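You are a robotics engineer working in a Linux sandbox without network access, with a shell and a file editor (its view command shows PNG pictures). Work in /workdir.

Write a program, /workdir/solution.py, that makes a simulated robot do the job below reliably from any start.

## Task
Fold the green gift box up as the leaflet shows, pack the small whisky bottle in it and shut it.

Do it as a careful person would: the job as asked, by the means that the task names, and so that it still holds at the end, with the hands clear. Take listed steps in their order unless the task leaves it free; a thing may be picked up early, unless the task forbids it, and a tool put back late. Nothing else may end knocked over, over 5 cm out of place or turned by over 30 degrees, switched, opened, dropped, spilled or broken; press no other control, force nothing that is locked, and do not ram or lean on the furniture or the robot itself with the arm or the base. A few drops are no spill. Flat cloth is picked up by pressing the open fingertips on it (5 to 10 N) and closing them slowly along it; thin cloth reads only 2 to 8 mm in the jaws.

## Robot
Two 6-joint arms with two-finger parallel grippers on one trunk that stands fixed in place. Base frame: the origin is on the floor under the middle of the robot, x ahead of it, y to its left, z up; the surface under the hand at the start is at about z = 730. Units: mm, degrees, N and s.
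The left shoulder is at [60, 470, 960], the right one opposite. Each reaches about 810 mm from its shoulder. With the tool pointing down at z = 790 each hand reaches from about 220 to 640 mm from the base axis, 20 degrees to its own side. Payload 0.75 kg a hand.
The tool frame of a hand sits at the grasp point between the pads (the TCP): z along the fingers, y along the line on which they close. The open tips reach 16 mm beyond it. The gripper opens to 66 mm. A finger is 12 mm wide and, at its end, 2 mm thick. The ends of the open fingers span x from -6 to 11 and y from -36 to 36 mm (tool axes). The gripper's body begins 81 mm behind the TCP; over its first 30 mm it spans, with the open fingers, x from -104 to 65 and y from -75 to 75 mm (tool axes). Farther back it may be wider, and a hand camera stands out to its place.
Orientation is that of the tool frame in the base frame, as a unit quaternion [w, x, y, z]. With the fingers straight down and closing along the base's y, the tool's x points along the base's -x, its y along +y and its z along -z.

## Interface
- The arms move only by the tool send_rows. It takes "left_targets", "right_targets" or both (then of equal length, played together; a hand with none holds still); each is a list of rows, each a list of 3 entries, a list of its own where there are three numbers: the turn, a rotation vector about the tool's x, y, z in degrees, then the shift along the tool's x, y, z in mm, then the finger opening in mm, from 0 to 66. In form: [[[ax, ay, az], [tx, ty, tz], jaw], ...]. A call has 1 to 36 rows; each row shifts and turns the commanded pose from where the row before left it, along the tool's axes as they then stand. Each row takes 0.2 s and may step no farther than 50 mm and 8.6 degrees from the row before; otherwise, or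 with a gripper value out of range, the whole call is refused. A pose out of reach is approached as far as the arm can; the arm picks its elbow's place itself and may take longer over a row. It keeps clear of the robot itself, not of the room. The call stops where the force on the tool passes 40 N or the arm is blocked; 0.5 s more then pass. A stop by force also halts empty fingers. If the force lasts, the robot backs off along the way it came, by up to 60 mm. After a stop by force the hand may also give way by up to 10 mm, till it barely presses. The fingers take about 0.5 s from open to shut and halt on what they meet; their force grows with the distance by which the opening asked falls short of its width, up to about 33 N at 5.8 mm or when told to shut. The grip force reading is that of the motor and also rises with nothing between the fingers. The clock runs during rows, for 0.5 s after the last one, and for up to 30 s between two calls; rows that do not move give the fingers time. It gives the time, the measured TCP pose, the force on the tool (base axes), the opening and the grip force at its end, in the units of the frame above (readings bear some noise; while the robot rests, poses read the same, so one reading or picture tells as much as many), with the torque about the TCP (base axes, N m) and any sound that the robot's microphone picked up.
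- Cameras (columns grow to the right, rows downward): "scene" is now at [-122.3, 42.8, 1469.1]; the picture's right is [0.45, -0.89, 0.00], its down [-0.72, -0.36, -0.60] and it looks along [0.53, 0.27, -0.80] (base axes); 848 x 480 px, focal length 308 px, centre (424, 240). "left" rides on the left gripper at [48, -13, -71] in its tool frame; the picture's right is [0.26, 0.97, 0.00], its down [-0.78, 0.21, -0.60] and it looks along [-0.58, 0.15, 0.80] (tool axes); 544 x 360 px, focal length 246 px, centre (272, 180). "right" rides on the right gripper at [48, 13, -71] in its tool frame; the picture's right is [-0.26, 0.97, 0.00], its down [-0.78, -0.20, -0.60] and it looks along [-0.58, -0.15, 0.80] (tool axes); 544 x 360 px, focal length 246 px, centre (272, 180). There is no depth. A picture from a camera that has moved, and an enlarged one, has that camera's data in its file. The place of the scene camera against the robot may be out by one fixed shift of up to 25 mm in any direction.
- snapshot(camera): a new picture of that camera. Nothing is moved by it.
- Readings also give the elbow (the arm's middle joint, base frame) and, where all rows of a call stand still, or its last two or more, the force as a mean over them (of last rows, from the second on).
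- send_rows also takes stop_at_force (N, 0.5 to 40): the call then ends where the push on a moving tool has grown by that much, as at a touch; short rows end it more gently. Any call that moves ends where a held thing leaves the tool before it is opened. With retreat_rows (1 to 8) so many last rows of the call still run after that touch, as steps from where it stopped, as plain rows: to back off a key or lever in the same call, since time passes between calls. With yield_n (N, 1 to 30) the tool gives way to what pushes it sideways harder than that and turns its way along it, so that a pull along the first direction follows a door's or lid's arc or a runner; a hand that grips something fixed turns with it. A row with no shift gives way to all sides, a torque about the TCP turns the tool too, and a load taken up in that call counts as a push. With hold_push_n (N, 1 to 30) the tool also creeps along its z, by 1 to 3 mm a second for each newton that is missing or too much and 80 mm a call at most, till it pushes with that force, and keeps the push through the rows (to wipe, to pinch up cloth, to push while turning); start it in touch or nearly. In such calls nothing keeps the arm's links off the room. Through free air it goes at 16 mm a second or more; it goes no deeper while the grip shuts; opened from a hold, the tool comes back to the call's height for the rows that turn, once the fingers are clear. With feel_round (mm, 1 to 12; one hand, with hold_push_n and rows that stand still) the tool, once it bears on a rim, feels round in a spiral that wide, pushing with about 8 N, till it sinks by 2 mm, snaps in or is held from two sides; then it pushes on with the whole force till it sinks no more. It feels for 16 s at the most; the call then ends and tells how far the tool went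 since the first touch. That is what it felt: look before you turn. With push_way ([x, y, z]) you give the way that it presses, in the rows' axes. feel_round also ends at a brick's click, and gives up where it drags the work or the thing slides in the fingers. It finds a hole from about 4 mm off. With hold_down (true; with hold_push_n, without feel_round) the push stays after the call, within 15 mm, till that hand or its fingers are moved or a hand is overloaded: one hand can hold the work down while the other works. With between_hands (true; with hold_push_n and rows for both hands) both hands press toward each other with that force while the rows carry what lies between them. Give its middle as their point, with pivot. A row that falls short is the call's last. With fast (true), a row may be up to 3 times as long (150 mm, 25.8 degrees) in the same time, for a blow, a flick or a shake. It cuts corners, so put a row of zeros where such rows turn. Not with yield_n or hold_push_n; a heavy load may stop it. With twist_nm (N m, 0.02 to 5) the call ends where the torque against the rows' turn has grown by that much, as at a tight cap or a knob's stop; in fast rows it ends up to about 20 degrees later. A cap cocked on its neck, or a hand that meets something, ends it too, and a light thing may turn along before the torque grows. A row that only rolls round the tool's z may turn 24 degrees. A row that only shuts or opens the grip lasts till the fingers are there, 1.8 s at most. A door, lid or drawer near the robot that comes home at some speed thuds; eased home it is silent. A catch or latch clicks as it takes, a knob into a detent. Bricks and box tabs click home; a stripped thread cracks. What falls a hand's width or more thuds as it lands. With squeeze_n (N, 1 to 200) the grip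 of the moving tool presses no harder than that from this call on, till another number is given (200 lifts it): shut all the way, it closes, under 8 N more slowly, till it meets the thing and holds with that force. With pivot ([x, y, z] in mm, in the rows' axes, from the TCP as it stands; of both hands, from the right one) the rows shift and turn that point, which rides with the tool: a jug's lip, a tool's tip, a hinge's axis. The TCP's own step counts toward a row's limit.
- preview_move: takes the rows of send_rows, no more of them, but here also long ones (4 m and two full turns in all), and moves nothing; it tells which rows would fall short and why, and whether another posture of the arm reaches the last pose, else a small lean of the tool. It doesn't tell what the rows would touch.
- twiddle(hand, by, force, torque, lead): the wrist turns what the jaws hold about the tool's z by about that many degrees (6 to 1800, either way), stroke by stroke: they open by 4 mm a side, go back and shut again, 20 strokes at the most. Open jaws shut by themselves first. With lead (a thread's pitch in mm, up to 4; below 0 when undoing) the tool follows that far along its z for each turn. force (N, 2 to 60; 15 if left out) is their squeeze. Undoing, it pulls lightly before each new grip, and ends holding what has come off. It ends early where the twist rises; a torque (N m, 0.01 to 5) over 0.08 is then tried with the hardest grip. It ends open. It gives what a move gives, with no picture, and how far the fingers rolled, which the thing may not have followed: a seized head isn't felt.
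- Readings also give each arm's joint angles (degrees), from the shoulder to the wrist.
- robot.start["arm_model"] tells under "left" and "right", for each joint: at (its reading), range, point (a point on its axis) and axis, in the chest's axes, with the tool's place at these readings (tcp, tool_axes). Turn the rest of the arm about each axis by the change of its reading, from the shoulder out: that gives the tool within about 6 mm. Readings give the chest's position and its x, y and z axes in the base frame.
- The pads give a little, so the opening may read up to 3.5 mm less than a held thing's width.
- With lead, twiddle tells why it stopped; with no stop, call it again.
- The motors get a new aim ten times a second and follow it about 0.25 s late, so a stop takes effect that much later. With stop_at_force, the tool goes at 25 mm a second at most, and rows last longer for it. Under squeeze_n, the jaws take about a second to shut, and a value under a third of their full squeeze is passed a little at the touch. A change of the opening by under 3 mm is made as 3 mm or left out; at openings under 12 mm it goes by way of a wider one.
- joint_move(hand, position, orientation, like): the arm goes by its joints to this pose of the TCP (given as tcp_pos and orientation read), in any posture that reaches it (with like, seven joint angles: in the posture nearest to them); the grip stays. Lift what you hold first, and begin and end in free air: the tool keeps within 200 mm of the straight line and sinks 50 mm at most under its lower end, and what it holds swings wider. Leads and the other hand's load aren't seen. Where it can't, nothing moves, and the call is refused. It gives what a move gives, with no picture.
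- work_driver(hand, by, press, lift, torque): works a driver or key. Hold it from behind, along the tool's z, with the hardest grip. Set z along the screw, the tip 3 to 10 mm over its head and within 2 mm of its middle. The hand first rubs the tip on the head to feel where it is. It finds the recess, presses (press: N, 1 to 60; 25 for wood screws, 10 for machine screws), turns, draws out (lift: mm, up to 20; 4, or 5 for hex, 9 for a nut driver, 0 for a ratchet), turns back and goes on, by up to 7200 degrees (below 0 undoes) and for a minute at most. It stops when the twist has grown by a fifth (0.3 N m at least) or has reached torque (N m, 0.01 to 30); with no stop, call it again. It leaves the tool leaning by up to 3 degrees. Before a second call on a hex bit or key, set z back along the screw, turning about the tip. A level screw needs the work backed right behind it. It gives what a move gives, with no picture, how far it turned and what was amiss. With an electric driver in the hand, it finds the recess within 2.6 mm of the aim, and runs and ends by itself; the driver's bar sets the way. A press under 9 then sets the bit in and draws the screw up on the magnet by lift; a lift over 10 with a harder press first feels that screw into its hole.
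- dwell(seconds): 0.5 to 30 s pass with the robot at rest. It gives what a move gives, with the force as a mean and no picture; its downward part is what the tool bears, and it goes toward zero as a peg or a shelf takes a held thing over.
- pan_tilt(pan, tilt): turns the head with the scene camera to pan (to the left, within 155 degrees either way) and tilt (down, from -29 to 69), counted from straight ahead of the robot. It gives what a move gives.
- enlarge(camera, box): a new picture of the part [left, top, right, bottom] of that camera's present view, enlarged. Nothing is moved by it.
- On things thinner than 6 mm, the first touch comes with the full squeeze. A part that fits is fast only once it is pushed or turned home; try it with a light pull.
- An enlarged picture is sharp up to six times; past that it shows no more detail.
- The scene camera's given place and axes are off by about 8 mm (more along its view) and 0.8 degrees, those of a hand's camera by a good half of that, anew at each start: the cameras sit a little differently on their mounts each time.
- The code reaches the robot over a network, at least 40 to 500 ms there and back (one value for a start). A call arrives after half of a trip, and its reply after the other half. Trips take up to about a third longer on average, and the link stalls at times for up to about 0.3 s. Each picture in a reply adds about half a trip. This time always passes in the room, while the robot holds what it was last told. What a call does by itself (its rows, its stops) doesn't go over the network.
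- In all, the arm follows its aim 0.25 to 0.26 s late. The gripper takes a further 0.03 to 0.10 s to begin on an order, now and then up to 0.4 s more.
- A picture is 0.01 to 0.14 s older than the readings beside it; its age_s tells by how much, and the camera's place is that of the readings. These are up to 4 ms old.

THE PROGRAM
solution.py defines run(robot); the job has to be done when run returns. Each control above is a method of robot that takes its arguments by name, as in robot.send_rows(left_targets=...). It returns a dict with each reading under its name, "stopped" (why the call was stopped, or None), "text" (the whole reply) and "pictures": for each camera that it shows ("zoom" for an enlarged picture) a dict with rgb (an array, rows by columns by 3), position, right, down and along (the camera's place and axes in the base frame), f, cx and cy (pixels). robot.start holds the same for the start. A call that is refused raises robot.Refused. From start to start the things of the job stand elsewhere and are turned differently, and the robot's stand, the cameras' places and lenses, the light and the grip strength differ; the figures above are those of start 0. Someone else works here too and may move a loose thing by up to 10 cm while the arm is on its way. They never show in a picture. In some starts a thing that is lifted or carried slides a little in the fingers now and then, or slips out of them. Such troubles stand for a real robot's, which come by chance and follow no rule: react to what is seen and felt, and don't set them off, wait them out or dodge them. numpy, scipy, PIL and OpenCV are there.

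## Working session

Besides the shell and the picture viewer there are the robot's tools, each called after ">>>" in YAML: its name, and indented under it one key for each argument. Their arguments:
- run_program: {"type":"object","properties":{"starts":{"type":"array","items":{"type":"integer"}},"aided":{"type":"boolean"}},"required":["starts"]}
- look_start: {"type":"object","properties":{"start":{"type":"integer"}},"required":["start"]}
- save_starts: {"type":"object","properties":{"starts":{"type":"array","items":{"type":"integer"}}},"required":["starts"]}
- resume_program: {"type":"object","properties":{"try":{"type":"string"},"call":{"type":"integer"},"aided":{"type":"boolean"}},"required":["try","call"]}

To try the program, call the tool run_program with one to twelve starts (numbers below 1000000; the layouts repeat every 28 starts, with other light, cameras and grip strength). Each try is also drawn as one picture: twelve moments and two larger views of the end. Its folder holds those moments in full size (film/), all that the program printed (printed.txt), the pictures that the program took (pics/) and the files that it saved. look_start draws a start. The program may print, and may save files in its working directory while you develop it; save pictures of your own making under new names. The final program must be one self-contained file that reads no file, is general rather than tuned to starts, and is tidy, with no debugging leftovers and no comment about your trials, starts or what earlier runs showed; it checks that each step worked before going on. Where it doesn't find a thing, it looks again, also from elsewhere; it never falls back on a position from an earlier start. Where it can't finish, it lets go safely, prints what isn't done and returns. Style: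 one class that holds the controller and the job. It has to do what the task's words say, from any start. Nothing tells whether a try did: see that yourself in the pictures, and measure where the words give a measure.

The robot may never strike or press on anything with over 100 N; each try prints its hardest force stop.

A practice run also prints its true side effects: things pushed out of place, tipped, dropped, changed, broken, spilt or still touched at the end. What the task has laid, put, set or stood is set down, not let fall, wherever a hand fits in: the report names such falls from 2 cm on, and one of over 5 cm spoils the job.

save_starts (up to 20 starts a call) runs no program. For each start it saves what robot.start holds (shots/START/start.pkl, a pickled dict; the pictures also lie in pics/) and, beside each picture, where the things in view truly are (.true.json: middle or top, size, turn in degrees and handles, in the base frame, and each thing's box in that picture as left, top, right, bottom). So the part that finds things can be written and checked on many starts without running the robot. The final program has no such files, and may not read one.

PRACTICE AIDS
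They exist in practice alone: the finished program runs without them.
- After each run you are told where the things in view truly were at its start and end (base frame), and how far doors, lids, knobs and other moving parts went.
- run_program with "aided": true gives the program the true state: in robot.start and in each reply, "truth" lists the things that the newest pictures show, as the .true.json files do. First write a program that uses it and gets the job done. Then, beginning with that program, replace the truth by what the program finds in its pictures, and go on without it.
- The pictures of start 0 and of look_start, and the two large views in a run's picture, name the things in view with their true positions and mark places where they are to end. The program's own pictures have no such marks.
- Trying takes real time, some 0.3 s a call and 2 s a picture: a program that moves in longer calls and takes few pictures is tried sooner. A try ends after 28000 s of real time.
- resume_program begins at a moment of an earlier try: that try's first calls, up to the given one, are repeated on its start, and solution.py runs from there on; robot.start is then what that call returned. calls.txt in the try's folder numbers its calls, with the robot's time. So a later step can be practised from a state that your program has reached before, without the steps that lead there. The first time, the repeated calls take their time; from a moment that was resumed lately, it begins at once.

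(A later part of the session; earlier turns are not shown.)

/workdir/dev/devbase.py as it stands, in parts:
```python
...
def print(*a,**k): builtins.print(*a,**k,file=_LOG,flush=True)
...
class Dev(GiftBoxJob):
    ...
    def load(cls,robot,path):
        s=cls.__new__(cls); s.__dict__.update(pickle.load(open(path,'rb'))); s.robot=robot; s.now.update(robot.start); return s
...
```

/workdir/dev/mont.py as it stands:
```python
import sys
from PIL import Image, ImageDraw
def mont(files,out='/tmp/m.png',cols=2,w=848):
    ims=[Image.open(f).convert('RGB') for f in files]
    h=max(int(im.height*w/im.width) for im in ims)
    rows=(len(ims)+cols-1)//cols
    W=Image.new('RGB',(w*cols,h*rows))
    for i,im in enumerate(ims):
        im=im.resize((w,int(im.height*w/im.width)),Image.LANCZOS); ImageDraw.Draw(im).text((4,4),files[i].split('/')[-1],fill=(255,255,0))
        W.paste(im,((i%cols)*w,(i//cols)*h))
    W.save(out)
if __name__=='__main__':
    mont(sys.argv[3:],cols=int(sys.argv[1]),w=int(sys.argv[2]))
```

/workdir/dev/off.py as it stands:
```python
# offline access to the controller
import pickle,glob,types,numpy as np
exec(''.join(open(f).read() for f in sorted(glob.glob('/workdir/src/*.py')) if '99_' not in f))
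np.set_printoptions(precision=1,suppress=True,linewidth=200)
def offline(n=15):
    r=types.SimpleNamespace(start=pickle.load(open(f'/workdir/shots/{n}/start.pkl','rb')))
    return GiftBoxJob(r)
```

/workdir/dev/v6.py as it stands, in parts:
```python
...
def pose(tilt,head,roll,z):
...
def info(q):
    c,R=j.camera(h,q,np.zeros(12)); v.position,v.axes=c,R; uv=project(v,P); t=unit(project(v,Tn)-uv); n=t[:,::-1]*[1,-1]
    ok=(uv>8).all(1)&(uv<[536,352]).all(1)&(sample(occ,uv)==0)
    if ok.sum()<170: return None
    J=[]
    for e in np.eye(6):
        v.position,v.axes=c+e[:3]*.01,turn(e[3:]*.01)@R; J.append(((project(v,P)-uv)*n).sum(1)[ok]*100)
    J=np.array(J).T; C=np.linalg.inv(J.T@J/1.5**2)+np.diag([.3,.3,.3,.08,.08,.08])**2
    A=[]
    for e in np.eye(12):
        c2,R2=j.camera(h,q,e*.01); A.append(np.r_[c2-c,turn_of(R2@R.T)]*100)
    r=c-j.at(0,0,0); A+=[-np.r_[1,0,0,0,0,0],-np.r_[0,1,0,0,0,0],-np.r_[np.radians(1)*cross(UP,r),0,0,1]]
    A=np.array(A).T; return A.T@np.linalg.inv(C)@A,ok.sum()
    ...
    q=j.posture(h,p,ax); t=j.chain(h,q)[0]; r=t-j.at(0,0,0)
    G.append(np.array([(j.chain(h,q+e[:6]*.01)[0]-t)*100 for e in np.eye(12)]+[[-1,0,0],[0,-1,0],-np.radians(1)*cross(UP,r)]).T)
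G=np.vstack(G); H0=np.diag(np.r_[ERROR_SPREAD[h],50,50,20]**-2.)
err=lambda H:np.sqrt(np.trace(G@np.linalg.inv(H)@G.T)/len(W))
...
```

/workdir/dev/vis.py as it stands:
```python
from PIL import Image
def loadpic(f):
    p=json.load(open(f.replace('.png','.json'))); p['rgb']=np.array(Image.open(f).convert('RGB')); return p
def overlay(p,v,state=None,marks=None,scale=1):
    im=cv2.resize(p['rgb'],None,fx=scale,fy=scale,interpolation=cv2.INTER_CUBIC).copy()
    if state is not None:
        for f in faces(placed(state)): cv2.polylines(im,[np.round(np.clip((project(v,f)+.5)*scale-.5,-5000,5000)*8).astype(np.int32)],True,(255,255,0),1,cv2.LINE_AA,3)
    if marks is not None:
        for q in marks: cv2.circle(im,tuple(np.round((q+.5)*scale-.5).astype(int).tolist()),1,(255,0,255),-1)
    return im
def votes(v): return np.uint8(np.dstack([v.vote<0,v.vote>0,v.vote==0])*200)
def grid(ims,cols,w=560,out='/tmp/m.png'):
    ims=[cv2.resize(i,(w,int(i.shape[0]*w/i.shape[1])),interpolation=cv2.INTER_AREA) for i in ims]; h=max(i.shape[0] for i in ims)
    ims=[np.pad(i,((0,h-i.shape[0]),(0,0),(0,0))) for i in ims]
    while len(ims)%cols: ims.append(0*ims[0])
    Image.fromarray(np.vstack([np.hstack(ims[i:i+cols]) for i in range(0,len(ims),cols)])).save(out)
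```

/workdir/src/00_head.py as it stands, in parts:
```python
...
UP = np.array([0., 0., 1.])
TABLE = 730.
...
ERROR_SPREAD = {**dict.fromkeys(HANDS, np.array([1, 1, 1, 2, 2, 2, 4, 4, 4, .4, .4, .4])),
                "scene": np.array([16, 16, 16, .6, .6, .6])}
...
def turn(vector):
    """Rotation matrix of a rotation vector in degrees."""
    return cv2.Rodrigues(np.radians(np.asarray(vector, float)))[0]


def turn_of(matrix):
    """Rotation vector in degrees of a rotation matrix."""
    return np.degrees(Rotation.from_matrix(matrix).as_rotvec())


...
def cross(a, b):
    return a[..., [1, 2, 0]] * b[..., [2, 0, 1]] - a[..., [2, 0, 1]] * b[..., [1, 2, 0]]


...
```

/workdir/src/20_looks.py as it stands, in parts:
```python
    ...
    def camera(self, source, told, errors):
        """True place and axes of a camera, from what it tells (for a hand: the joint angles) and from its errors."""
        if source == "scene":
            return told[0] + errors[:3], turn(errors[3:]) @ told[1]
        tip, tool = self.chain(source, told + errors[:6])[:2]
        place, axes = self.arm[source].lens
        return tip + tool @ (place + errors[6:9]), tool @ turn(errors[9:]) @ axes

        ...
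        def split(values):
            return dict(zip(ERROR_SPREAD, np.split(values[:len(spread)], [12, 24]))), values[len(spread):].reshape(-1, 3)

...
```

>>> run_program:
  starts: [0,3,9,10,22,26]
  aided: true

```text
start 0: the program ran to its end; ended at 78 s after 34 calls; force stops 0; side effects: none; picture: runs/046_start0/film.png
truly, at the start (base frame, mm): green gift box middle [355.0, -67.0, 731.0], turned -60.0 degrees; small whisky bottle middle [421.0, 194.0, 796.0], turned 76.0 degrees; green gift box inside top [359.0, -65.0, 732.0], turned -60.0 degrees; green gift box right inner wall middle [429.0, -195.0, 731.0], turned to 0.0 degrees (shut 90.0, open 0.0); green gift box right wall top middle [418.0, -175.0, 731.0], turned to 0.0 degrees (shut 90.0, open 0.0); green gift box right outer wall middle [406.0, -155.0, 731.0], turned to -0.0 degrees (shut 90.0, open 0.0); green gift box right front ear middle [344.0, -188.0, 731.0], turned to -0.0 degrees (shut 90.0, open 0.0); green gift box right back ear middle [466.0, -118.0, 731.0], turned to 0.0 degrees (shut 90.0, open 0.0); green gift box front wall middle [293.0, -102.0, 731.0], turned to 0.0 degrees (shut 90.0, open 0.0); green gift box left inner wall middle [282.0, 62.0, 731.0], turned to 0.0 degrees (shut 90.0, open 0.0); green gift box left back ear middle [367.0, 55.0, 731.0], turned to 0.0 degrees (shut 90.0, open 0.0); green gift box left wall top middle [293.0, 42.0, 731.0], turned to 0.0 degrees (shut 90.0, open 0.0); green gift box left outer wall middle [305.0, 22.0, 731.0], turned to -0.0 degrees (shut 90.0, open 0.0); green gift box back wall middle [418.0, -31.0, 731.0], turned to -0.0 degrees (shut 90.0, open 0.0); green gift box left lid wing middle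 [438.0, 81.0, 731.0], turned to 0.0 degrees (shut 90.0, open 0.0); green gift box right lid wing middle [525.0, -70.0, 731.0], turned to 0.0 degrees (shut 90.0, open 0.0)
truly, at the end (base frame, mm): green gift box middle [355.0, -67.0, 731.0], turned -60.0 degrees; small whisky bottle middle [421.0, 194.0, 796.0], turned 76.0 degrees; green gift box inside top [359.0, -65.0, 732.0], turned -60.0 degrees; brass finial middle [313.0, 380.0, 743.0], turned 90.0 degrees; brass finial middle [313.0, 450.0, 743.0], turned 90.0 degrees; folded red t-shirt middle [452.0, -514.0, 759.0], turned -89.0 degrees; end post middle [496.0, 355.0, 753.0], turned 90.0 degrees; end post middle [496.0, 435.0, 753.0], turned 90.0 degrees; folded red t-shirt middle [469.0, -509.0, 739.0], turned -91.0 degrees; brass peg middle [335.0, 612.0, 746.0], turned 90.0 degrees; green gift box right front ear middle [344.0, -188.0, 731.0], turned to -0.0 degrees (shut 90.0, open 0.0); green gift box right inner wall middle [429.0, -195.0, 731.0], turned to 0.0 degrees (shut 90.0, open 0.0); green gift box right wall top middle [418.0, -175.0, 731.0], turned to 0.0 degrees (shut 90.0, open 0.0); green gift box right outer wall middle [406.0, -155.0, 731.0], turned to -0.0 degrees (shut 90.0, open 0.0); brass peg middle [335.0, 668.0, 746.0], turned 90.0 degrees; tantalus plinth middle [488.0, 640.0, 747.0], turned -90.0 degrees
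truly, parts that move: green gift box right inner wall turns from 90 (shut) to 0 (open) degrees: 0 at the start, 0 to 0 on the way, 0 at the end; green gift box right wall top turns from 90 (shut) to 0 (open) degrees: 0 at the start, 0 to 0 on the way, 0 at the end; green gift box right outer wall turns from 90 (shut) to 0 (open) degrees: -0 at the start, -0 to -0 on the way, -0 at the end; green gift box right front ear turns from 90 (shut) to 0 (open) degrees: -0 at the start, -0 to -0 on the way, -0 at the end; green gift box right back ear turns from 90 (shut) to 0 (open) degrees: 0 at the start, 0 to 0 on the way, 0 at the end; green gift box front wall turns from 90 (shut) to 0 (open) degrees: 0 at the start, 0 to 0 on the way, 0 at the end; green gift box left inner wall turns from 90 (shut) to 0 (open) degrees: 0 at the start, 0 to 0 on the way, 0 at the end; green gift box left back ear turns from 90 (shut) to 0 (open) degrees: 0 at the start, 0 to 0 on the way, 0 at the end

start 3: the program ran to its end; ended at 75 s after 35 calls; force stops 0; side effects: none; picture: runs/046_start3/film.png
truly, at the start (base frame, mm): green gift box middle [417.0, -8.0, 731.0], turned 163.0 degrees; small whisky bottle middle [400.0, 302.0, 796.0], turned 77.0 degrees; green gift box inside top [416.0, -11.0, 732.0], turned 163.0 degrees; green gift box right back ear middle [301.0, -47.0, 731.0], turned to 0.0 degrees (shut 90.0, open 0.0); green gift box right outer wall middle [319.0, 21.0, 731.0], turned to -0.0 degrees (shut 90.0, open 0.0); green gift box back wall middle [397.0, -77.0, 731.0], turned to -0.0 degrees (shut 90.0, open 0.0); green gift box right wall top middle [297.0, 28.0, 731.0], turned to 0.0 degrees (shut 90.0, open 0.0); green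 gift box right lid wing middle [292.0, -122.0, 731.0], turned to 0.0 degrees (shut 90.0, open 0.0); green gift box right inner wall middle [275.0, 34.0, 731.0], turned to 0.0 degrees (shut 90.0, open 0.0); green gift box lid middle [377.0, -145.0, 731.0], turned to -0.0 degrees (shut 90.0, open 0.0); green gift box right front ear middle [341.0, 88.0, 731.0], turned to -0.0 degrees (shut 90.0, open 0.0); green gift box front wall middle [438.0, 61.0, 731.0], turned to 0.0 degrees (shut 90.0, open 0.0); green gift box left back ear middle [493.0, -103.0, 731.0], turned to 0.0 degrees (shut 90.0, open 0.0); green gift box tuck flap middle [357.0, -209.0, 731.0], turned to -0.0 degrees (shut 90.0, open 0.0); green gift box left outer wall middle [515.0, -37.0, 731.0], turned to -0.0 degrees (shut 90.0, open 0.0); green gift box left lid wing middle [460.0, -172.0, 731.0], turned to 0.0 degrees (shut 90.0, open 0.0)
truly, at the end (base frame, mm): green gift box middle [417.0, -8.0, 731.0], turned 163.0 degrees; small whisky bottle middle [400.0, 302.0, 796.0], turned 77.0 degrees; green gift box inside top [416.0, -11.0, 732.0], turned 163.0 degrees; folded red t-shirt middle [452.0, -414.0, 759.0], turned -89.0 degrees; brass finial middle [313.0, 480.0, 743.0], turned 90.0 degrees; folded red t-shirt middle [469.0, -409.0, 739.0], turned -91.0 degrees; brass finial middle [313.0, 550.0, 743.0], turned 90.0 degrees; end post middle [496.0, 455.0, 753.0], turned 90.0 degrees; green gift box tuck flap middle [357.0, -209.0, 731.0], turned to -0.0 degrees (shut 90.0, open 0.0); end post middle [496.0, 535.0, 753.0], turned 90.0 degrees; green gift box lid middle [377.0, -145.0, 731.0], turned to -0.0 degrees (shut 90.0, open 0.0); green gift box left lid wing middle [460.0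, -172.0, 731.0], turned to 0.0 degrees (shut 90.0, open 0.0); green gift box right lid wing middle [292.0, -122.0, 731.0], turned to 0.0 degrees (shut 90.0, open 0.0); green gift box right front ear middle [341.0, 88.0, 731.0], turned to -0.0 degrees (shut 90.0, open 0.0); brass peg middle [335.0, 712.0, 746.0], turned 90.0 degrees; green gift box back wall middle [397.0, -77.0, 731.0], turned to -0.0 degrees (shut 90.0, open 0.0)
truly, parts that move: green gift box right back ear turns from 90 (shut) to 0 (open) degrees: 0 at the start, 0 to 0 on the way, 0 at the end; green gift box right outer wall turns from 90 (shut) to 0 (open) degrees: -0 at the start, -0 to -0 on the way, -0 at the end; green gift box back wall turns from 90 (shut) to 0 (open) degrees: -0 at the start, -0 to -0 on the way, -0 at the end; green gift box right wall top turns from 90 (shut) to 0 (open) degrees: 0 at the start, 0 to 0 on the way, 0 at the end; green gift box right lid wing turns from 90 (shut) to 0 (open) degrees: 0 at the start, 0 to 0 on the way, 0 at the end; green gift box right inner wall turns from 90 (shut) to 0 (open) degrees: 0 at the start, 0 to 0 on the way, 0 at the end; green gift box lid turns from 90 (shut) to 0 (open) degrees: -0 at the start, -0 to -0 on the way, -0 at the end; green gift box right front ear turns from 90 (shut) to 0 (open) degrees: -0 at the start, -0 to -0 on the way, -0 at the end

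start 9: the program ran to its end; ended at 77 s after 34 calls; force stops 0; side effects: none; picture: runs/046_start9/film.png
truly, at the start (base frame, mm): green gift box middle [315.0, 14.0, 731.0], turned 29.0 degrees; small whisky bottle middle [399.0, 293.0, 796.0], turned 137.0 degrees; green gift box inside top [313.0, 17.0, 732.0], turned 29.0 degrees; green gift box left front ear middle [262.0, -96.0, 731.0], turned to -0.0 degrees (shut 90.0, open 0.0); green gift box left outer wall middle [226.0, -36.0, 731.0], turned to -0.0 degrees (shut 90.0, open 0.0); green gift box front wall middle [350.0, -49.0, 731.0], turned to 0.0 degrees (shut 90.0, open 0.0); green gift box left wall top middle [206.0, -47.0, 731.0], turned to -0.0 degrees (shut 90.0, open 0.0); green gift box left inner wall middle [186.0, -59.0, 731.0], turned to -0.0 degrees (shut 90.0, open 0.0); green gift box back wall middle [279.0, 77.0, 731.0], turned to -0.0 degrees (shut 90.0, open 0.0); green gift box right front ear middle [436.0, 1.0, 731.0], turned to -0.0 degrees (shut 90.0, open 0.0); green gift box right outer wall middle [404.0, 64.0, 731.0], turned to -0.0 degrees (shut 90.0, open 0.0); green gift box right wall top middle [424.0, 75.0, 731.0], turned to -0.0 degrees (shut 90.0, open 0.0); green gift box lid middle [245.0, 139.0, 731.0], turned to -0.0 degrees (shut 90.0, open 0.0); green gift box right back ear middle [367.0, 124.0, 731.0], turned to 0.0 degrees (shut 90.0, open 0.0); green gift box right inner wall middle [444.0, 86.0, 731.0], turned to -0.0 degrees (shut 90.0, open 0.0); green gift box right lid wing middle [320.0, 184.0, 731.0], turned to 0.0 degrees (shut 90.0, open 0.0)
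truly, at the end (base frame, mm): green gift box middle [315.0, 14.0, 731.0], turned 29.0 degrees; small whisky bottle middle [399.0, 293.0, 796.0], turned 137.0 degrees; green gift box inside top [313.0, 17.0, 732.0], turned 29.0 degrees; folded red t-shirt middle [402.0, -414.0, 759.0], turned -89.0 degrees; folded red t-shirt middle [419.0, -409.0, 739.0], turned -91.0 degrees; end post middle [446.0, 455.0, 753.0], turned 90.0 degrees; brass finial middle [263.0, 480.0, 743.0], turned 90.0 degrees; end post middle [446.0, 535.0, 753.0], turned 90.0 degrees; brass finial middle [263.0, 550.0, 743.0], turned 90.0 degrees; green gift box right lid wing middle [320.0, 184.0, 731.0], turned to 0.0 degrees (shut 90.0, open 0.0); green gift box tuck flap middle [212.0, 198.0, 731.0], turned to 0.0 degrees (shut 90.0, open 0.0); green gift box lid middle [245.0, 139.0, 731.0], turned to -0.0 degrees (shut 90.0, open 0.0); green gift box right back ear middle [367.0, 124.0, 731.0], turned to 0.0 degrees (shut 90.0, open 0.0); green gift box left front ear middle [262.0, -96.0, 731.0], turned to -0.0 degrees (shut 90.0, open 0.0); green gift box back wall middle [279.0, 77.0, 731.0], turned to -0.0 degrees (shut 90.0, open 0.0); brass peg middle [285.0, 712.0, 746.0], turned 90.0 degrees
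truly, parts that move: green gift box left front ear turns from 90 (shut) to 0 (open) degrees: -0 at the start, -0 to -0 on the way, -0 at the end; green gift box left outer wall turns from 90 (shut) to 0 (open) degrees: -0 at the start, -0 to -0 on the way, -0 at the end; green gift box front wall turns from 90 (shut) to 0 (open) degrees: 0 at the start, 0 to 0 on the way, 0 at the end; green gift box left wall top turns from 90 (shut) to 0 (open) degrees: -0 at the start, -0 to -0 on the way, -0 at the end; green gift box left inner wall turns from 90 (shut) to 0 (open) degrees: -0 at the start, -0 to -0 on the way, -0 at the end; green gift box back wall turns from 90 (shut) to 0 (open) degrees: -0 at the start, -0 to -0 on the way, -0 at the end; green gift box right front ear turns from 90 (shut) to 0 (open) degrees: -0 at the start, -0 to -0 on the way, -0 at the end; green gift box right outer wall turns from 90 (shut) to 0 (open) degrees: -0 at the start, -0 to -0 on the way, -0 at the end

start 10: the program ran to its end; ended at 93 s after 35 calls; force stops 0; side effects: none; picture: runs/046_start10/film.png
truly, at the start (base frame, mm): green gift box middle [414.0, -186.0, 731.0], turned -112.0 degrees; small whisky bottle middle [459.0, 105.0, 796.0], turned 29.0 degrees; green gift box inside top [417.0, -188.0, 732.0], turned -112.0 degrees; green gift box right outer wall middle [375.0, -281.0, 731.0], turned to -0.0 degrees (shut 90.0, open 0.0); green gift box right wall top middle [366.0, -302.0, 731.0], turned to 0.0 degrees (shut 90.0, open 0.0); green gift box right inner wall middle [357.0, -323.0, 731.0], turned to 0.0 degrees (shut 90.0, open 0.0); green gift box right back ear middle [441.0, -306.0, 731.0], turned to 0.0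 degrees (shut 90.0, open 0.0); green gift box right front ear middle [310.0, -252.0, 731.0], turned to -0.0 degrees (shut 90.0, open 0.0); green gift box back wall middle [480.0, -214.0, 731.0], turned to -0.0 degrees (shut 90.0, open 0.0); green gift box front wall middle [347.0, -159.0, 731.0], turned to 0.0 degrees (shut 90.0, open 0.0); green gift box right lid wing middle [515.0, -322.0, 731.0], turned to 0.0 degrees (shut 90.0, open 0.0); green gift box lid middle [546.0, -241.0, 731.0], turned to -0.0 degrees (shut 90.0, open 0.0); green gift box left front ear middle [386.0, -67.0, 731.0], turned to -0.0 degrees (shut 90.0, open 0.0); green gift box left outer wall middle [452.0, -92.0, 731.0], turned to -0.0 degrees (shut 90.0, open 0.0); green gift box left inner wall middle [470.0, -49.0, 731.0], turned to 0.0 degrees (shut 90.0, open 0.0); green gift box left back ear middle [517.0, -121.0, 731.0], turned to 0.0 degrees (shut 90.0, open 0.0)
truly, at the end (base frame, mm): green gift box middle [414.0, -186.0, 731.0], turned -112.0 degrees; small whisky bottle middle [459.0, 105.0, 796.0], turned 29.0 degrees; green gift box inside top [417.0, -188.0, 732.0], turned -112.0 degrees; brass finial middle [313.0, 400.0, 743.0], turned 90.0 degrees; brass finial middle [313.0, 330.0, 743.0], turned 90.0 degrees; green gift box right inner wall middle [357.0, -323.0, 731.0], turned to 0.0 degrees (shut 90.0, open 0.0); green gift box right wall top middle [366.0, -302.0, 731.0], turned to 0.0 degrees (shut 90.0, open 0.0); end post middle [496.0, 385.0, 753.0], turned 90.0 degrees; green gift box right outer wall middle [375.0, -281.0, 731.0], turned to -0.0 degrees (shut 90.0, open 0.0); green gift box right front ear middle [310.0, -252.0, 731.0], turned to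 -0.0 degrees (shut 90.0, open 0.0); end post middle [496.0, 305.0, 753.0], turned 90.0 degrees; green gift box right back ear middle [441.0, -306.0, 731.0], turned to 0.0 degrees (shut 90.0, open 0.0); brass peg middle [335.0, 562.0, 746.0], turned 90.0 degrees; folded red t-shirt middle [452.0, -564.0, 759.0], turned -89.0 degrees; green gift box right lid wing middle [515.0, -322.0, 731.0], turned to 0.0 degrees (shut 90.0, open 0.0); folded red t-shirt middle [469.0, -559.0, 739.0], turned -91.0 degrees
truly, parts that move: green gift box right outer wall turns from 90 (shut) to 0 (open) degrees: -0 at the start, -0 to -0 on the way, -0 at the end; green gift box right wall top turns from 90 (shut) to 0 (open) degrees: 0 at the start, 0 to 0 on the way, 0 at the end; green gift box right inner wall turns from 90 (shut) to 0 (open) degrees: 0 at the start, 0 to 0 on the way, 0 at the end; green gift box right back ear turns from 90 (shut) to 0 (open) degrees: 0 at the start, 0 to 0 on the way, 0 at the end; green gift box right front ear turns from 90 (shut) to 0 (open) degrees: -0 at the start, -0 to -0 on the way, -0 at the end; green gift box back wall turns from 90 (shut) to 0 (open) degrees: -0 at the start, -0 to -0 on the way, -0 at the end; green gift box front wall turns from 90 (shut) to 0 (open) degrees: 0 at the start, 0 to 0 on the way, 0 at the end; green gift box right lid wing turns from 90 (shut) to 0 (open) degrees: 0 at the start, 0 to 0 on the way, 0 at the end

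start 22: the program ran to its end; ended at 75 s after 34 calls; force stops 0; side effects: none; picture: runs/046_start22/film.png
truly, at the start (base frame, mm): green gift box middle [371.0, 53.0, 731.0], turned 41.0 degrees; small whisky bottle middle [411.0, 267.0, 796.0], turned 150.0 degrees; green gift box inside top [369.0, 56.0, 732.0], turned 41.0 degrees; end post middle [446.0, 405.0, 753.0], turned 90.0 degrees; end post middle [446.0, 485.0, 753.0], turned 90.0 degrees; green gift box right lid wing middle [342.0, 220.0, 731.0], turned to 0.0 degrees (shut 90.0, open 0.0); green gift box right back ear middle [401.0, 172.0, 731.0], turned to 0.0 degrees (shut 90.0, open 0.0); green gift box right inner wall middle [483.0, 150.0, 731.0], turned to 0.0 degrees (shut 90.0, open 0.0); green gift box right wall top middle [466.0, 135.0, 731.0], turned to 0.0 degrees (shut 90.0, open 0.0); green gift box right outer wall middle [448.0, 120.0, 731.0], turned to -0.0 degrees (shut 90.0, open 0.0); green gift box left wall top middle [276.0, -29.0, 731.0], turned to 0.0 degrees (shut 90.0, open 0.0); green gift box left inner wall middle [259.0, -44.0, 731.0], turned to 0.0 degrees (shut 90.0, open 0.0); green gift box left outer wall middle [294.0, -13.0, 731.0], turned to -0.0 degrees (shut 90.0, open 0.0); green gift box left front ear middle [342.0, -65.0, 731.0], turned to -0.0 degrees (shut 90.0, open 0.0); brass finial middle [263.0, 430.0, 743.0], turned 90.0 degrees; green gift box left back ear middle [249.0, 41.0, 731.0], turned to 0.0 degrees (shut 90.0, open 0.0)
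truly, at the end (base frame, mm): green gift box middle [371.0, 53.0, 731.0], turned 41.0 degrees; small whisky bottle middle [411.0, 267.0, 796.0], turned 150.0 degrees; green gift box inside top [369.0, 56.0, 732.0], turned 41.0 degrees; folded red t-shirt middle [402.0, -464.0, 759.0], turned -89.0 degrees; brass finial middle [263.0, 430.0, 743.0], turned 90.0 degrees; end post middle [446.0, 405.0, 753.0], turned 90.0 degrees; folded red t-shirt middle [419.0, -459.0, 739.0], turned -91.0 degrees; brass finial middle [263.0, 500.0, 743.0], turned 90.0 degrees; end post middle [446.0, 485.0, 753.0], turned 90.0 degrees; green gift box right lid wing middle [342.0, 220.0, 731.0], turned to 0.0 degrees (shut 90.0, open 0.0); green gift box tuck flap middle [234.0, 213.0, 731.0], turned to -0.0 degrees (shut 90.0, open 0.0); green gift box right back ear middle [401.0, 172.0, 731.0], turned to 0.0 degrees (shut 90.0, open 0.0); green gift box lid middle [278.0, 161.0, 731.0], turned to -0.0 degrees (shut 90.0, open 0.0); brass peg middle [285.0, 662.0, 746.0], turned 90.0 degrees; green gift box back wall middle [324.0, 108.0, 731.0], turned to -0.0 degrees (shut 90.0, open 0.0); green gift box right inner wall middle [483.0, 150.0, 731.0], turned to 0.0 degrees (shut 90.0, open 0.0)
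truly, parts that move: green gift box right lid wing turns from 90 (shut) to 0 (open) degrees: 0 at the start, 0 to 0 on the way, 0 at the end; green gift box right back ear turns from 90 (shut) to 0 (open) degrees: 0 at the start, 0 to 0 on the way, 0 at the end; green gift box right inner wall turns from 90 (shut) to 0 (open) degrees: 0 at the start, 0 to 0 on the way, 0 at the end; green gift box right wall top turns from 90 (shut) to 0 (open) degrees: 0 at the start, 0 to 0 on the way, 0 at the end; green gift box right outer wall turns from 90 (shut) to 0 (open) degrees: -0 at the start, -0 to -0 on the way, -0 at the end; green gift box left wall top turns from 90 (shut) to 0 (open) degrees: 0 at the start, 0 to 0 on the way, 0 at the end; green gift box left inner wall turns from 90 (shut) to 0 (open) degrees: 0 at the start, 0 to 0 on the way, 0 at the end; green gift box left outer wall turns from 90 (shut) to 0 (open) degrees: -0 at the start, -0 to -0 on the way, -0 at the end

start 26: the program ran to its end; ended at 84 s after 34 calls; force stops 0; side effects: none; picture: runs/046_start26/film.png
truly, at the start (base frame, mm): green gift box middle [465.0, -133.0, 731.0], turned -179.0 degrees; small whisky bottle middle [488.0, 171.0, 796.0], turned 177.0 degrees; green gift box inside top [465.0, -137.0, 732.0], turned -179.0 degrees; green gift box right back ear middle [367.0, -205.0, 731.0], turned to 0.0 degrees (shut 90.0, open 0.0); green gift box right lid wing middle [380.0, -279.0, 731.0], turned to 0.0 degrees (shut 90.0, open 0.0); green gift box right wall top middle [340.0, -134.0, 731.0], turned to 0.0 degrees (shut 90.0, open 0.0); green gift box right inner wall middle [317.0, -135.0, 731.0], turned to 0.0 degrees (shut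 90.0, open 0.0); green gift box right outer wall middle [363.0, -134.0, 731.0], turned to -0.0 degrees (shut 90.0, open 0.0); green gift box lid middle [467.0, -276.0, 731.0], turned to -0.0 degrees (shut 90.0, open 0.0); green gift box back wall middle [466.0, -205.0, 731.0], turned to -0.0 degrees (shut 90.0, open 0.0); green gift box tuck flap middle [468.0, -343.0, 731.0], turned to -0.0 degrees (shut 90.0, open 0.0); green gift box right front ear middle [364.0, -64.0, 731.0], turned to -0.0 degrees (shut 90.0, open 0.0); brass finial middle [363.0, 330.0, 743.0], turned 90.0 degrees; green gift box left lid wing middle [555.0, -277.0, 731.0], turned to 0.0 degrees (shut 90.0, open 0.0); green gift box front wall middle [464.0, -61.0, 731.0], turned to 0.0 degrees (shut 90.0, open 0.0); green gift box left back ear middle [566.0, -202.0, 731.0], turned to 0.0 degrees (shut 90.0, open 0.0)
truly, at the end (base frame, mm): green gift box middle [465.0, -133.0, 731.0], turned -179.0 degrees; small whisky bottle middle [488.0, 171.0, 796.0], turned 177.0 degrees; green gift box inside top [465.0, -137.0, 732.0], turned -179.0 degrees; brass finial middle [363.0, 400.0, 743.0], turned 90.0 degrees; brass finial middle [363.0, 330.0, 743.0], turned 90.0 degrees; green gift box right lid wing middle [380.0, -279.0, 731.0], turned to 0.0 degrees (shut 90.0, open 0.0); brass peg middle [385.0, 562.0, 746.0], turned 90.0 degrees; green gift box tuck flap middle [468.0, -343.0, 731.0], turned to -0.0 degrees (shut 90.0, open 0.0); end post middle [546.0, 385.0, 753.0], turned 90.0 degrees; green gift box lid middle [467.0, -276.0, 731.0], turned to -0.0 degrees (shut 90.0, open 0.0); green gift box right back ear middle [367.0, -205.0, 731.0], turned to 0.0 degrees (shut 90.0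, open 0.0); end post middle [546.0, 305.0, 753.0], turned 90.0 degrees; brass peg middle [385.0, 618.0, 746.0], turned 90.0 degrees; folded red t-shirt middle [502.0, -564.0, 759.0], turned -89.0 degrees; green gift box back wall middle [466.0, -205.0, 731.0], turned to -0.0 degrees (shut 90.0, open 0.0); folded red t-shirt middle [519.0, -559.0, 739.0], turned -91.0 degrees
truly, parts that move: green gift box right back ear turns from 90 (shut) to 0 (open) degrees: 0 at the start, 0 to 0 on the way, 0 at the end; green gift box right lid wing turns from 90 (shut) to 0 (open) degrees: 0 at the start, 0 to 0 on the way, 0 at the end; green gift box right wall top turns from 90 (shut) to 0 (open) degrees: 0 at the start, 0 to 0 on the way, 0 at the end; green gift box right inner wall turns from 90 (shut) to 0 (open) degrees: 0 at the start, 0 to 0 on the way, 0 at the end; green gift box right outer wall turns from 90 (shut) to 0 (open) degrees: -0 at the start, -0 to -0 on the way, -0 at the end; green gift box lid turns from 90 (shut) to 0 (open) degrees: -0 at the start, -0 to -0 on the way, -0 at the end; green gift box back wall turns from 90 (shut) to 0 (open) degrees: -0 at the start, -0 to -0 on the way, -0 at the end; green gift box tuck flap turns from 90 (shut) to 0 (open) degrees: -0 at the start, -0 to -0 on the way, -0 at the end
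```

```bash
cd /workdir; for d in runs/046_*; do echo == $d; cat $d/log.txt | tr -s ' ' | cut -c1-330; done; F=""; for d in runs/046_*; do F="$F $(ls $d/pics/*zoom.png | tail -1) $(ls $d/pics/*left.png | tail -1)"; done; python3 dev/mont.py 4 440 $F
```

```text
== runs/046_start0
#4 box [360.8 -61.3 -60.7] err [ 4.9 5. -0.3] | (2 looks)
#28 box [360.7 -61.3 -60.7] err [ 4.9 5. -0.3] | 
cal [359.8 -69.6 -60. ] [11] rms [0.1 0.3 0.5 1.8 0.7 0.6 0.6 1.7 0.7 0.6 1.1] [-0.44, 0.13, -0.37, 1.71, -1.04, 0.65] [-0.35, 0.32, -0.13, -0.22, -0.47, -0.12] [-9.31, -7.92, -0.52, -0.38, -0.45, 0.57]
#30 box [359.7 -69.6 -60. ] err [ 3.9 -3.3 0.4] | 
saved cal at call 30 t 71.2
(421.0, 194.0, 796.0, 76.0, 0)
== runs/046_start10
#4 box [ 415.6 -208. -111.8] err [ 1.6 -21.7 0.7] | (2 looks)
#29 box [ 415.7 -208. -111.9] err [ 1.6 -21.6 0.7] | 
cal [ 408.4 -183.9 -112.2] [11] rms [0.1 0.5 0.4 0.6 0.5 0.5 1.5 0.8 1.3 1.3 1.1] [-0.77, -0.06, 0.07, 1.77, 2.47, -1.46] [-1.7, -0.45, 0.21, 4.78, 1.38, -0.88] [-3.12, 17.01, -17.49, 0.17, -0.41, -0.13]
#31 box [ 408.3 -183.9 -112.3] err [-5.7 2.5 0.3] | 
saved cal at call 31 t 82.4
(459.0, 105.0, 796.0, 29.0, 0)
== runs/046_start22
#4 box [371.9 57.8 40.3] err [ 1. 4.5 -0.5] | (2 looks)
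#28 box [371.9 57.8 40.3] err [ 1. 4.6 -0.5] | 
cal [372.9 51.7 40.1] [11] rms [0.1 0.6 0.3 1. 0.7 0.8 0.6 0.9 1. 0.4 0.5] [0.02, 0.04, -0.05, 0.95, -1.27, -2.26] [-2.83, -0.07, 0.07, 6.34, 1.48, -2.4] [1.3, 1.22, 2.74, -0.41, 0.1, -0.25]
#30 box [373. 51.7 40.2] err [ 2.1 -1.5 -0.6] | 
saved cal at call 30 t 68.5
(411.0, 267.0, 796.0, 150.0, 0)
== runs/046_start26
#4 box [ 447.1 -128.2 -179.5] err [-18.5 4.7 -0.3] | (2 looks)
#28 box [ 447. -128.2 -179.5] err [-18.5 4.7 -0.3] | 
cal [ 468.6 -134.8 -179.1] [11] rms [0.1 0.9 1.1 1. 0.9 0.8 0.5 0.5 0.7 1. 0.6] [-0.63, 0.07, -0.55, 2.65, -0.52, 2.25] [0.26, 0.36, -0.42, -1.24, -0.26, -0.5] [12.54, -13.52, -4.31, 0.23, -0.6, 0.41]
#30 box [ 468.5 -134.8 -179.1] err [ 3. -1.9 0.1] | 
saved cal at call 30 t 75.2
(488.0, 171.0, 796.0, 177.0, 0)
== runs/046_start3
#4 box [411.8 12.2 163.4] err [-5.4 19.6 -0.1] | (2 looks)
#29 box [411.7 12.2 163.4] err [-5.5 19.6 -0.1] | 
cal [427.3 -6. 163.7] [11] rms [0.1 0.3 0.4 0.6 0.5 0.5 0.9 0.5 1.3 0.6 0.9] [-0.25, 0.52, -0.82, 0.05, -1.66, 2.91] [1.07, 0.29, -0.35, -2.03, -3.53, -0.53] [14.9, -18.99, 1.38, -0.14, -0.02, 0.28]
#31 box [427.3 -6. 163.7] err [10.1 1.4 0.2] | 
saved cal at call 31 t 69.1
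(400.0, 302.0, 796.0, 77.0, 0)
== runs/046_start9
#4 box [296.3 11.7 28.9] err [-18.7 -2.4 -0.6] | (2 looks)
#28 box [296.3 11.6 28.9] err [-18.7 -2.5 -0.6] | 
cal [311.4 15.6 29.3] [11] rms [0.3 0.5 0.1 0.7 0.5 0.4 1. 0.3 0.9 0.7 0.5] [0.88, 0.05, 0.19, -2.67, 0.6, -2.01] [-0.31, 0.04, -0.24, 2.13, 0.6, 0.87] [11.38, 14.32, -7.67, -0.99, -0.52, 0.41]
#30 box [311.4 15.5 29.4] err [-3.5 1.4 -0.1] | 
saved cal at call 30 t 70.1
(399.0, 293.0, 796.0, 137.0, 0)
```

View /tmp/m.png

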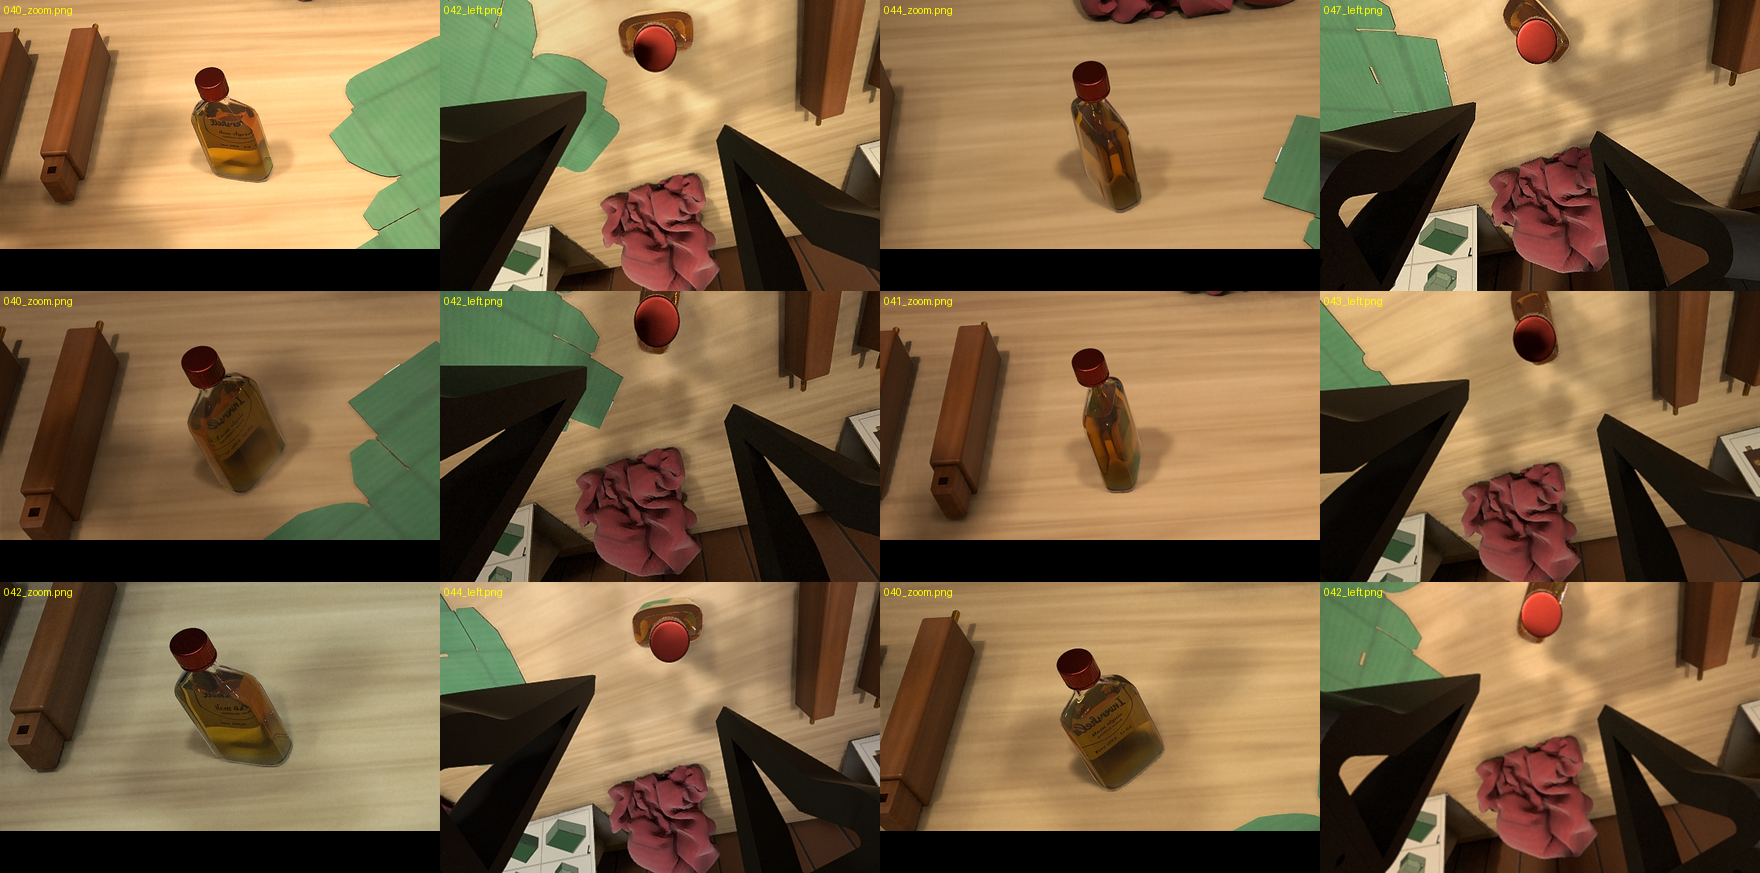

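```bash
cd /workdir && cat > dev/v7.py <<'E'
import sys,json,re
exec(open('dev/off.py').read())
np.set_printoptions(precision=2)
def solve_with(j,B,true,spread,pin):
    sp=np.concatenate([spread,spread,[16,16,16,.6,.6,.6]])
    def f(v):
        e=dict(zip(ERROR_SPREAD,np.split(v[:30],[12,24]))); x,y,yaw=v[30:]; P=[v[:30]/sp,(v[30:]-true)*pin/[.5,.5,.25]]
        for s in B:
            p,a=j.camera(s.source,s.told,e[s.source]); P.append(s.weight@np.r_[p+a@s.shift-[x,y,TABLE],turn_of(a@s.rot@turn([0,0,-yaw]))])
        return np.concatenate(P)
    r=least_squares(f,np.r_[np.zeros(30),true]); return r
for d in sorted(glob.glob('runs/046_*'))+['15','43']:
    if len(d)>2:
        st=pickle.load(open(d+'/state_cal.pkl','rb')); n=int(d.split('start')[1]); j=offline(n); B=st['sightings'][0][1]
        m=re.findall(r'box \[(.*?)\] err \[(.*?)\]',open(d+'/log.txt').read())[-1]; true=np.array(m[0].split(),float)-np.array(m[1].split(),float)
    else:
        j=offline(15); B=pickle.load(open(f'/tmp/cal{d}.pkl','rb'))[2]; true=np.array([382.3,-50.1,-83.3])
    sp=np.array([2.5,1,1,5,3,3,4,4,4,.4,.4,.4])
    a=solve_with(j,B,true,sp,0); b=solve_with(j,B,true,sp,1); C=np.linalg.inv(a.jac.T@a.jac)
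    print(d[-7:],'chi2 free',round((a.fun[33:]**2).sum()),'pinned',round((b.fun[30:]**2).sum()),'n',len(a.fun)-33,'err',a.x[30:]-true,'sd',np.sqrt(np.diag(C))[30:]); print('   ',b.x[:12],b.x[12:24])
E
python3 dev/v7.py
```

```text
_start0 chi2 free 54 pinned 87 n 66 err [ 4.05 -3.35  0.41] sd [0.79 0.73 0.12]
    [-0.33  0.04 -0.01  1.71 -1.02  0.68  0.46  3.1   3.22  0.03 -0.08 -0.04] [-0.    0.25 -0.05 -0.19 -0.5   0.25 -0.65 -2.46  2.36 -0.14 -0.05  0.02]
start10 chi2 free 51 pinned 98 n 66 err [-5.68  2.41  0.32] sd [0.71 0.96 0.11]
    [-0.92  0.36 -0.73  1.73  2.5  -1.72  9.85 -0.49 -7.29 -0.1  -0.02  0.01] [-2.19 -0.25 -0.13  4.79  1.51 -1.17  1.41  2.06  1.92 -0.39 -0.11 -0.03]
start22 chi2 free 31 pinned 45 n 66 err [ 2.16 -1.56 -0.68] sd [0.88 0.84 0.11]
    [ 0.05 -0.16  0.28  0.97 -1.36 -2.15 -7.8   2.79  5.55 -0.14  0.34  0.03] [-2.65 -0.06  0.05  6.34  1.48 -2.44  0.31  2.75 -0.67 -0.62 -0.67 -0.06]
start26 chi2 free 40 pinned 54 n 66 err [ 3.16 -1.95  0.07] sd [0.76 0.89 0.13]
    [-0.56 -0.02 -0.31  2.66 -0.43  2.39  0.6   2.18 -1.2   0.21  0.19 -0.06] [ 0.54  0.26 -0.24 -1.25 -0.32 -0.34  0.81  1.87 -1.88  0.07 -0.25 -0.02]
_start3 chi2 free 29 pinned 157 n 66 err [10.07  1.42  0.21] sd [0.78 0.72 0.12]
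    [ 0.31  0.63 -0.69  0.07 -1.52  3.5   3.61 -0.29 -5.05 -0.05 -0.06 -0.07] [ 1.59  0.09  0.21 -2.04 -3.56 -0.16 -1.81 -0.95  1.69  0.25 -0.11  0.  ]
_start9 chi2 free 23 pinned 34 n 66 err [-3.49  1.43 -0.19] sd [1.1  1.03 0.13]
    [ 0.73  0.32 -0.24 -2.73  0.68 -2.16  2.3  -2.97 -5.33 -0.34  0.29  0.06] [-0.57  0.13 -0.36  2.03  0.65  0.71 -0.23  1.4   5.18  0.62 -0.19  0.  ]
15 chi2 free 93 pinned 150 n 240 err [1.94 3.81 0.6 ] sd [0.36 0.34 0.06]
    [-1.03 -0.13  0.03  1.31  1.38  0.24 -5.05  3.55  3.65  0.18 -0.08 -0.02] [ 0.19 -0.04  0.12  1.02 -1.64  2.33  5.82  0.3  -0.99  0.03 -0.19  0.05]
43 chi2 free 108 pinned 159 n 222 err [1.52 3.87 0.63] sd [0.39 0.33 0.06]
    [-0.97 -0.07 -0.02  1.35  1.43  1.34 -5.86  1.16  1.71 -0.02  0.35 -0.02] [ 0.24  0.01  0.12  1.05 -1.64  2.34  2.56 -3.76  4.59 -0.2   0.34  0.08]
```

```bash
cd /workdir && cat > /tmp/a.py <<'E'
import sys,json,re
exec(open('dev/off.py').read())
np.set_printoptions(precision=2)
def solve_with(j,B,true,spread,extra):
    sp=np.concatenate([spread,spread,[16,16,16,.6,.6,.6],[99,99,99],extra])
    def f(v):
        e=dict(zip(ERROR_SPREAD,np.split(v[:30],[12,24]))); x,y,yaw=v[30:33]+true; P=[v/sp]
        for s in B:
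            p,a=j.camera(s.source,s.told,e[s.source]); p=p+v[34:37]*(s.source=='left')
            P.append(s.weight@np.r_[p+a@s.shift-[x,y,TABLE+v[33]],turn_of(a@s.rot@turn([0,0,-yaw]))])
        return np.concatenate(P)
    r=least_squares(f,np.zeros(37)); return r
for d in sorted(glob.glob('runs/046_*'))+['15','43']:
    if len(d)>2:
        st=pickle.load(open(d+'/state_cal.pkl','rb')); n=int(d.split('start')[1]); j=offline(n); B=st['sightings'][0][1]
        m=re.findall(r'box \[(.*?)\] err \[(.*?)\]',open(d+'/log.txt').read())[-1]; true=np.array(m[0].split(),float)-np.array(m[1].split(),float)
    else:
        j=offline(15); B=pickle.load(open(f'/tmp/cal{d}.pkl','rb'))[2]; true=np.array([382.3,-50.1,-83.3])
    sp=np.array([2,.5,.5,4,2.5,2.5,4,4,4,.4,.4,.4]); o=[]
    for ex in([.01]*4,[10,.01,.01,.01],[10,10,10,10]):
        a=solve_with(j,B,true,sp,ex); C=np.linalg.inv(a.jac.T@a.jac); o.append(f'{(a.fun**2).sum():.0f} {a.x[33:][np.array(ex)>1]}')
    print(d[-7:],*o,np.sqrt(np.diag(C))[33:],a.x[[1,2,13,14]])
E
python3 /tmp/a.py
```

```text
_start0 61 [] 61 [0.66] 59 [ 0.21  5.47  1.11 -0.76] [1.34 6.66 1.84 1.93] [-0.01 -0.3   0.29 -0.13]
start10 74 [] 67 [-2.34] 57 [-2.8  -1.37  5.98 -1.98] [0.97 6.69 2.12 2.53] [ 0.12 -0.22 -0.08  0.08]
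start22 53 [] 52 [0.82] 36 [-1.94 -2.95  5.35 -4.15] [1.51 6.68 1.64 2.  ] [-0.24 -0.03  0.24 -0.22]
start26 48 [] 47 [1.19] 32 [ 0.81  4.19  7.06 -1.14] [1.05 6.72 1.89 2.32] [-0.11 -0.54  0.22 -0.42]
_start3 43 [] 42 [1.26] 41 [ 1.29  2.46 -1.   -0.13] [1.33 6.66 1.68 1.93] [ 0.3  -0.67  0.13 -0.26]
_start9 38 [] 38 [0.56] 38 [0.39 0.58 1.28 0.01] [1.71 6.71 1.93 2.23] [ 0.02  0.16 -0.01 -0.23]
15 106 [] 105 [0.59] 103 [0.7  9.15 0.44 0.3 ] [0.8  6.59 0.82 1.18] [-0.19  0.11  0.04 -0.09]
43 120 [] 120 [-0.14] 119 [-0.36  6.4   0.34 -0.52] [0.87 6.6  0.8  1.35] [-0.11  0.06  0.14 -0.13]
```

```bash
cd /workdir && python3 - <<'E' > /tmp/a.py
s=open('dev/v6.py').read()
s=s.replace("-np.r_[np.radians(1)*cross(UP,r),0,0,1]]","-np.r_[np.radians(1)*cross(UP,r),0,0,1],*np.eye(6)[:3]]").replace("-np.radians(1)*cross(UP,r)]).T)","-np.radians(1)*cross(UP,r),*np.eye(3)]).T)").replace("ok.sum()<170","ok.sum()<100")
s=s[:s.index("G=np.vstack(G)")]+'''
G=np.vstack(G); V=((38,120,180),(40,120,90),(30,0,135),(38,30,-90),(20,0,45))
for zs in((190,),(190,110),(110,),(190,80)):
    I=[info(p[0]) for z in zs for k in V if (p:=pose(*k,z))]; H=sum(i[0] for i in I if i)
    sp=np.r_[2,.5,.5,4,2.5,2.5,4,4,4,.4,.4,.4,50,50,20,4,4,4]; s0=sp.copy(); s0[15:]=1e-3; s1=sp.copy(); s1[6:9]=.7
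    e=lambda C:np.sqrt(np.diag(G@C@G.T).reshape(-1,3).mean(0))
    C0=np.linalg.inv(H+np.diag(s0**-2.)); K=C0@H; M=(np.eye(18)-K)@np.diag(sp**2)@(np.eye(18)-K).T+C0@H@C0
    print(zs,sum(map(bool,I)),'no shift',e(C0),'modelled',e(np.linalg.inv(H+np.diag(sp**-2.))),'ignored',e(M),'tips seen',e(np.linalg.inv(H+np.diag(s1**-2.))))
'''
print(s)
E
python3 /tmp/a.py left
```

```text
(190,) 5 no shift [0.4  0.53 0.54] modelled [0.44 0.65 0.64] ignored [0.62 1.2  1.15] tips seen [0.41 0.57 0.51]
(190, 110) 10 no shift [0.27 0.35 0.33] modelled [0.28 0.41 0.42] ignored [0.42 0.87 1.02] tips seen [0.27 0.38 0.37]
(110,) 5 no shift [0.38 0.49 0.42] modelled [0.39 0.55 0.57] ignored [0.47 0.8  1.05] tips seen [0.38 0.49 0.47]
(190, 80) 10 no shift [0.26 0.34 0.33] modelled [0.27 0.38 0.4 ] ignored [0.38 0.76 0.99] tips seen [0.27 0.36 0.36]
```

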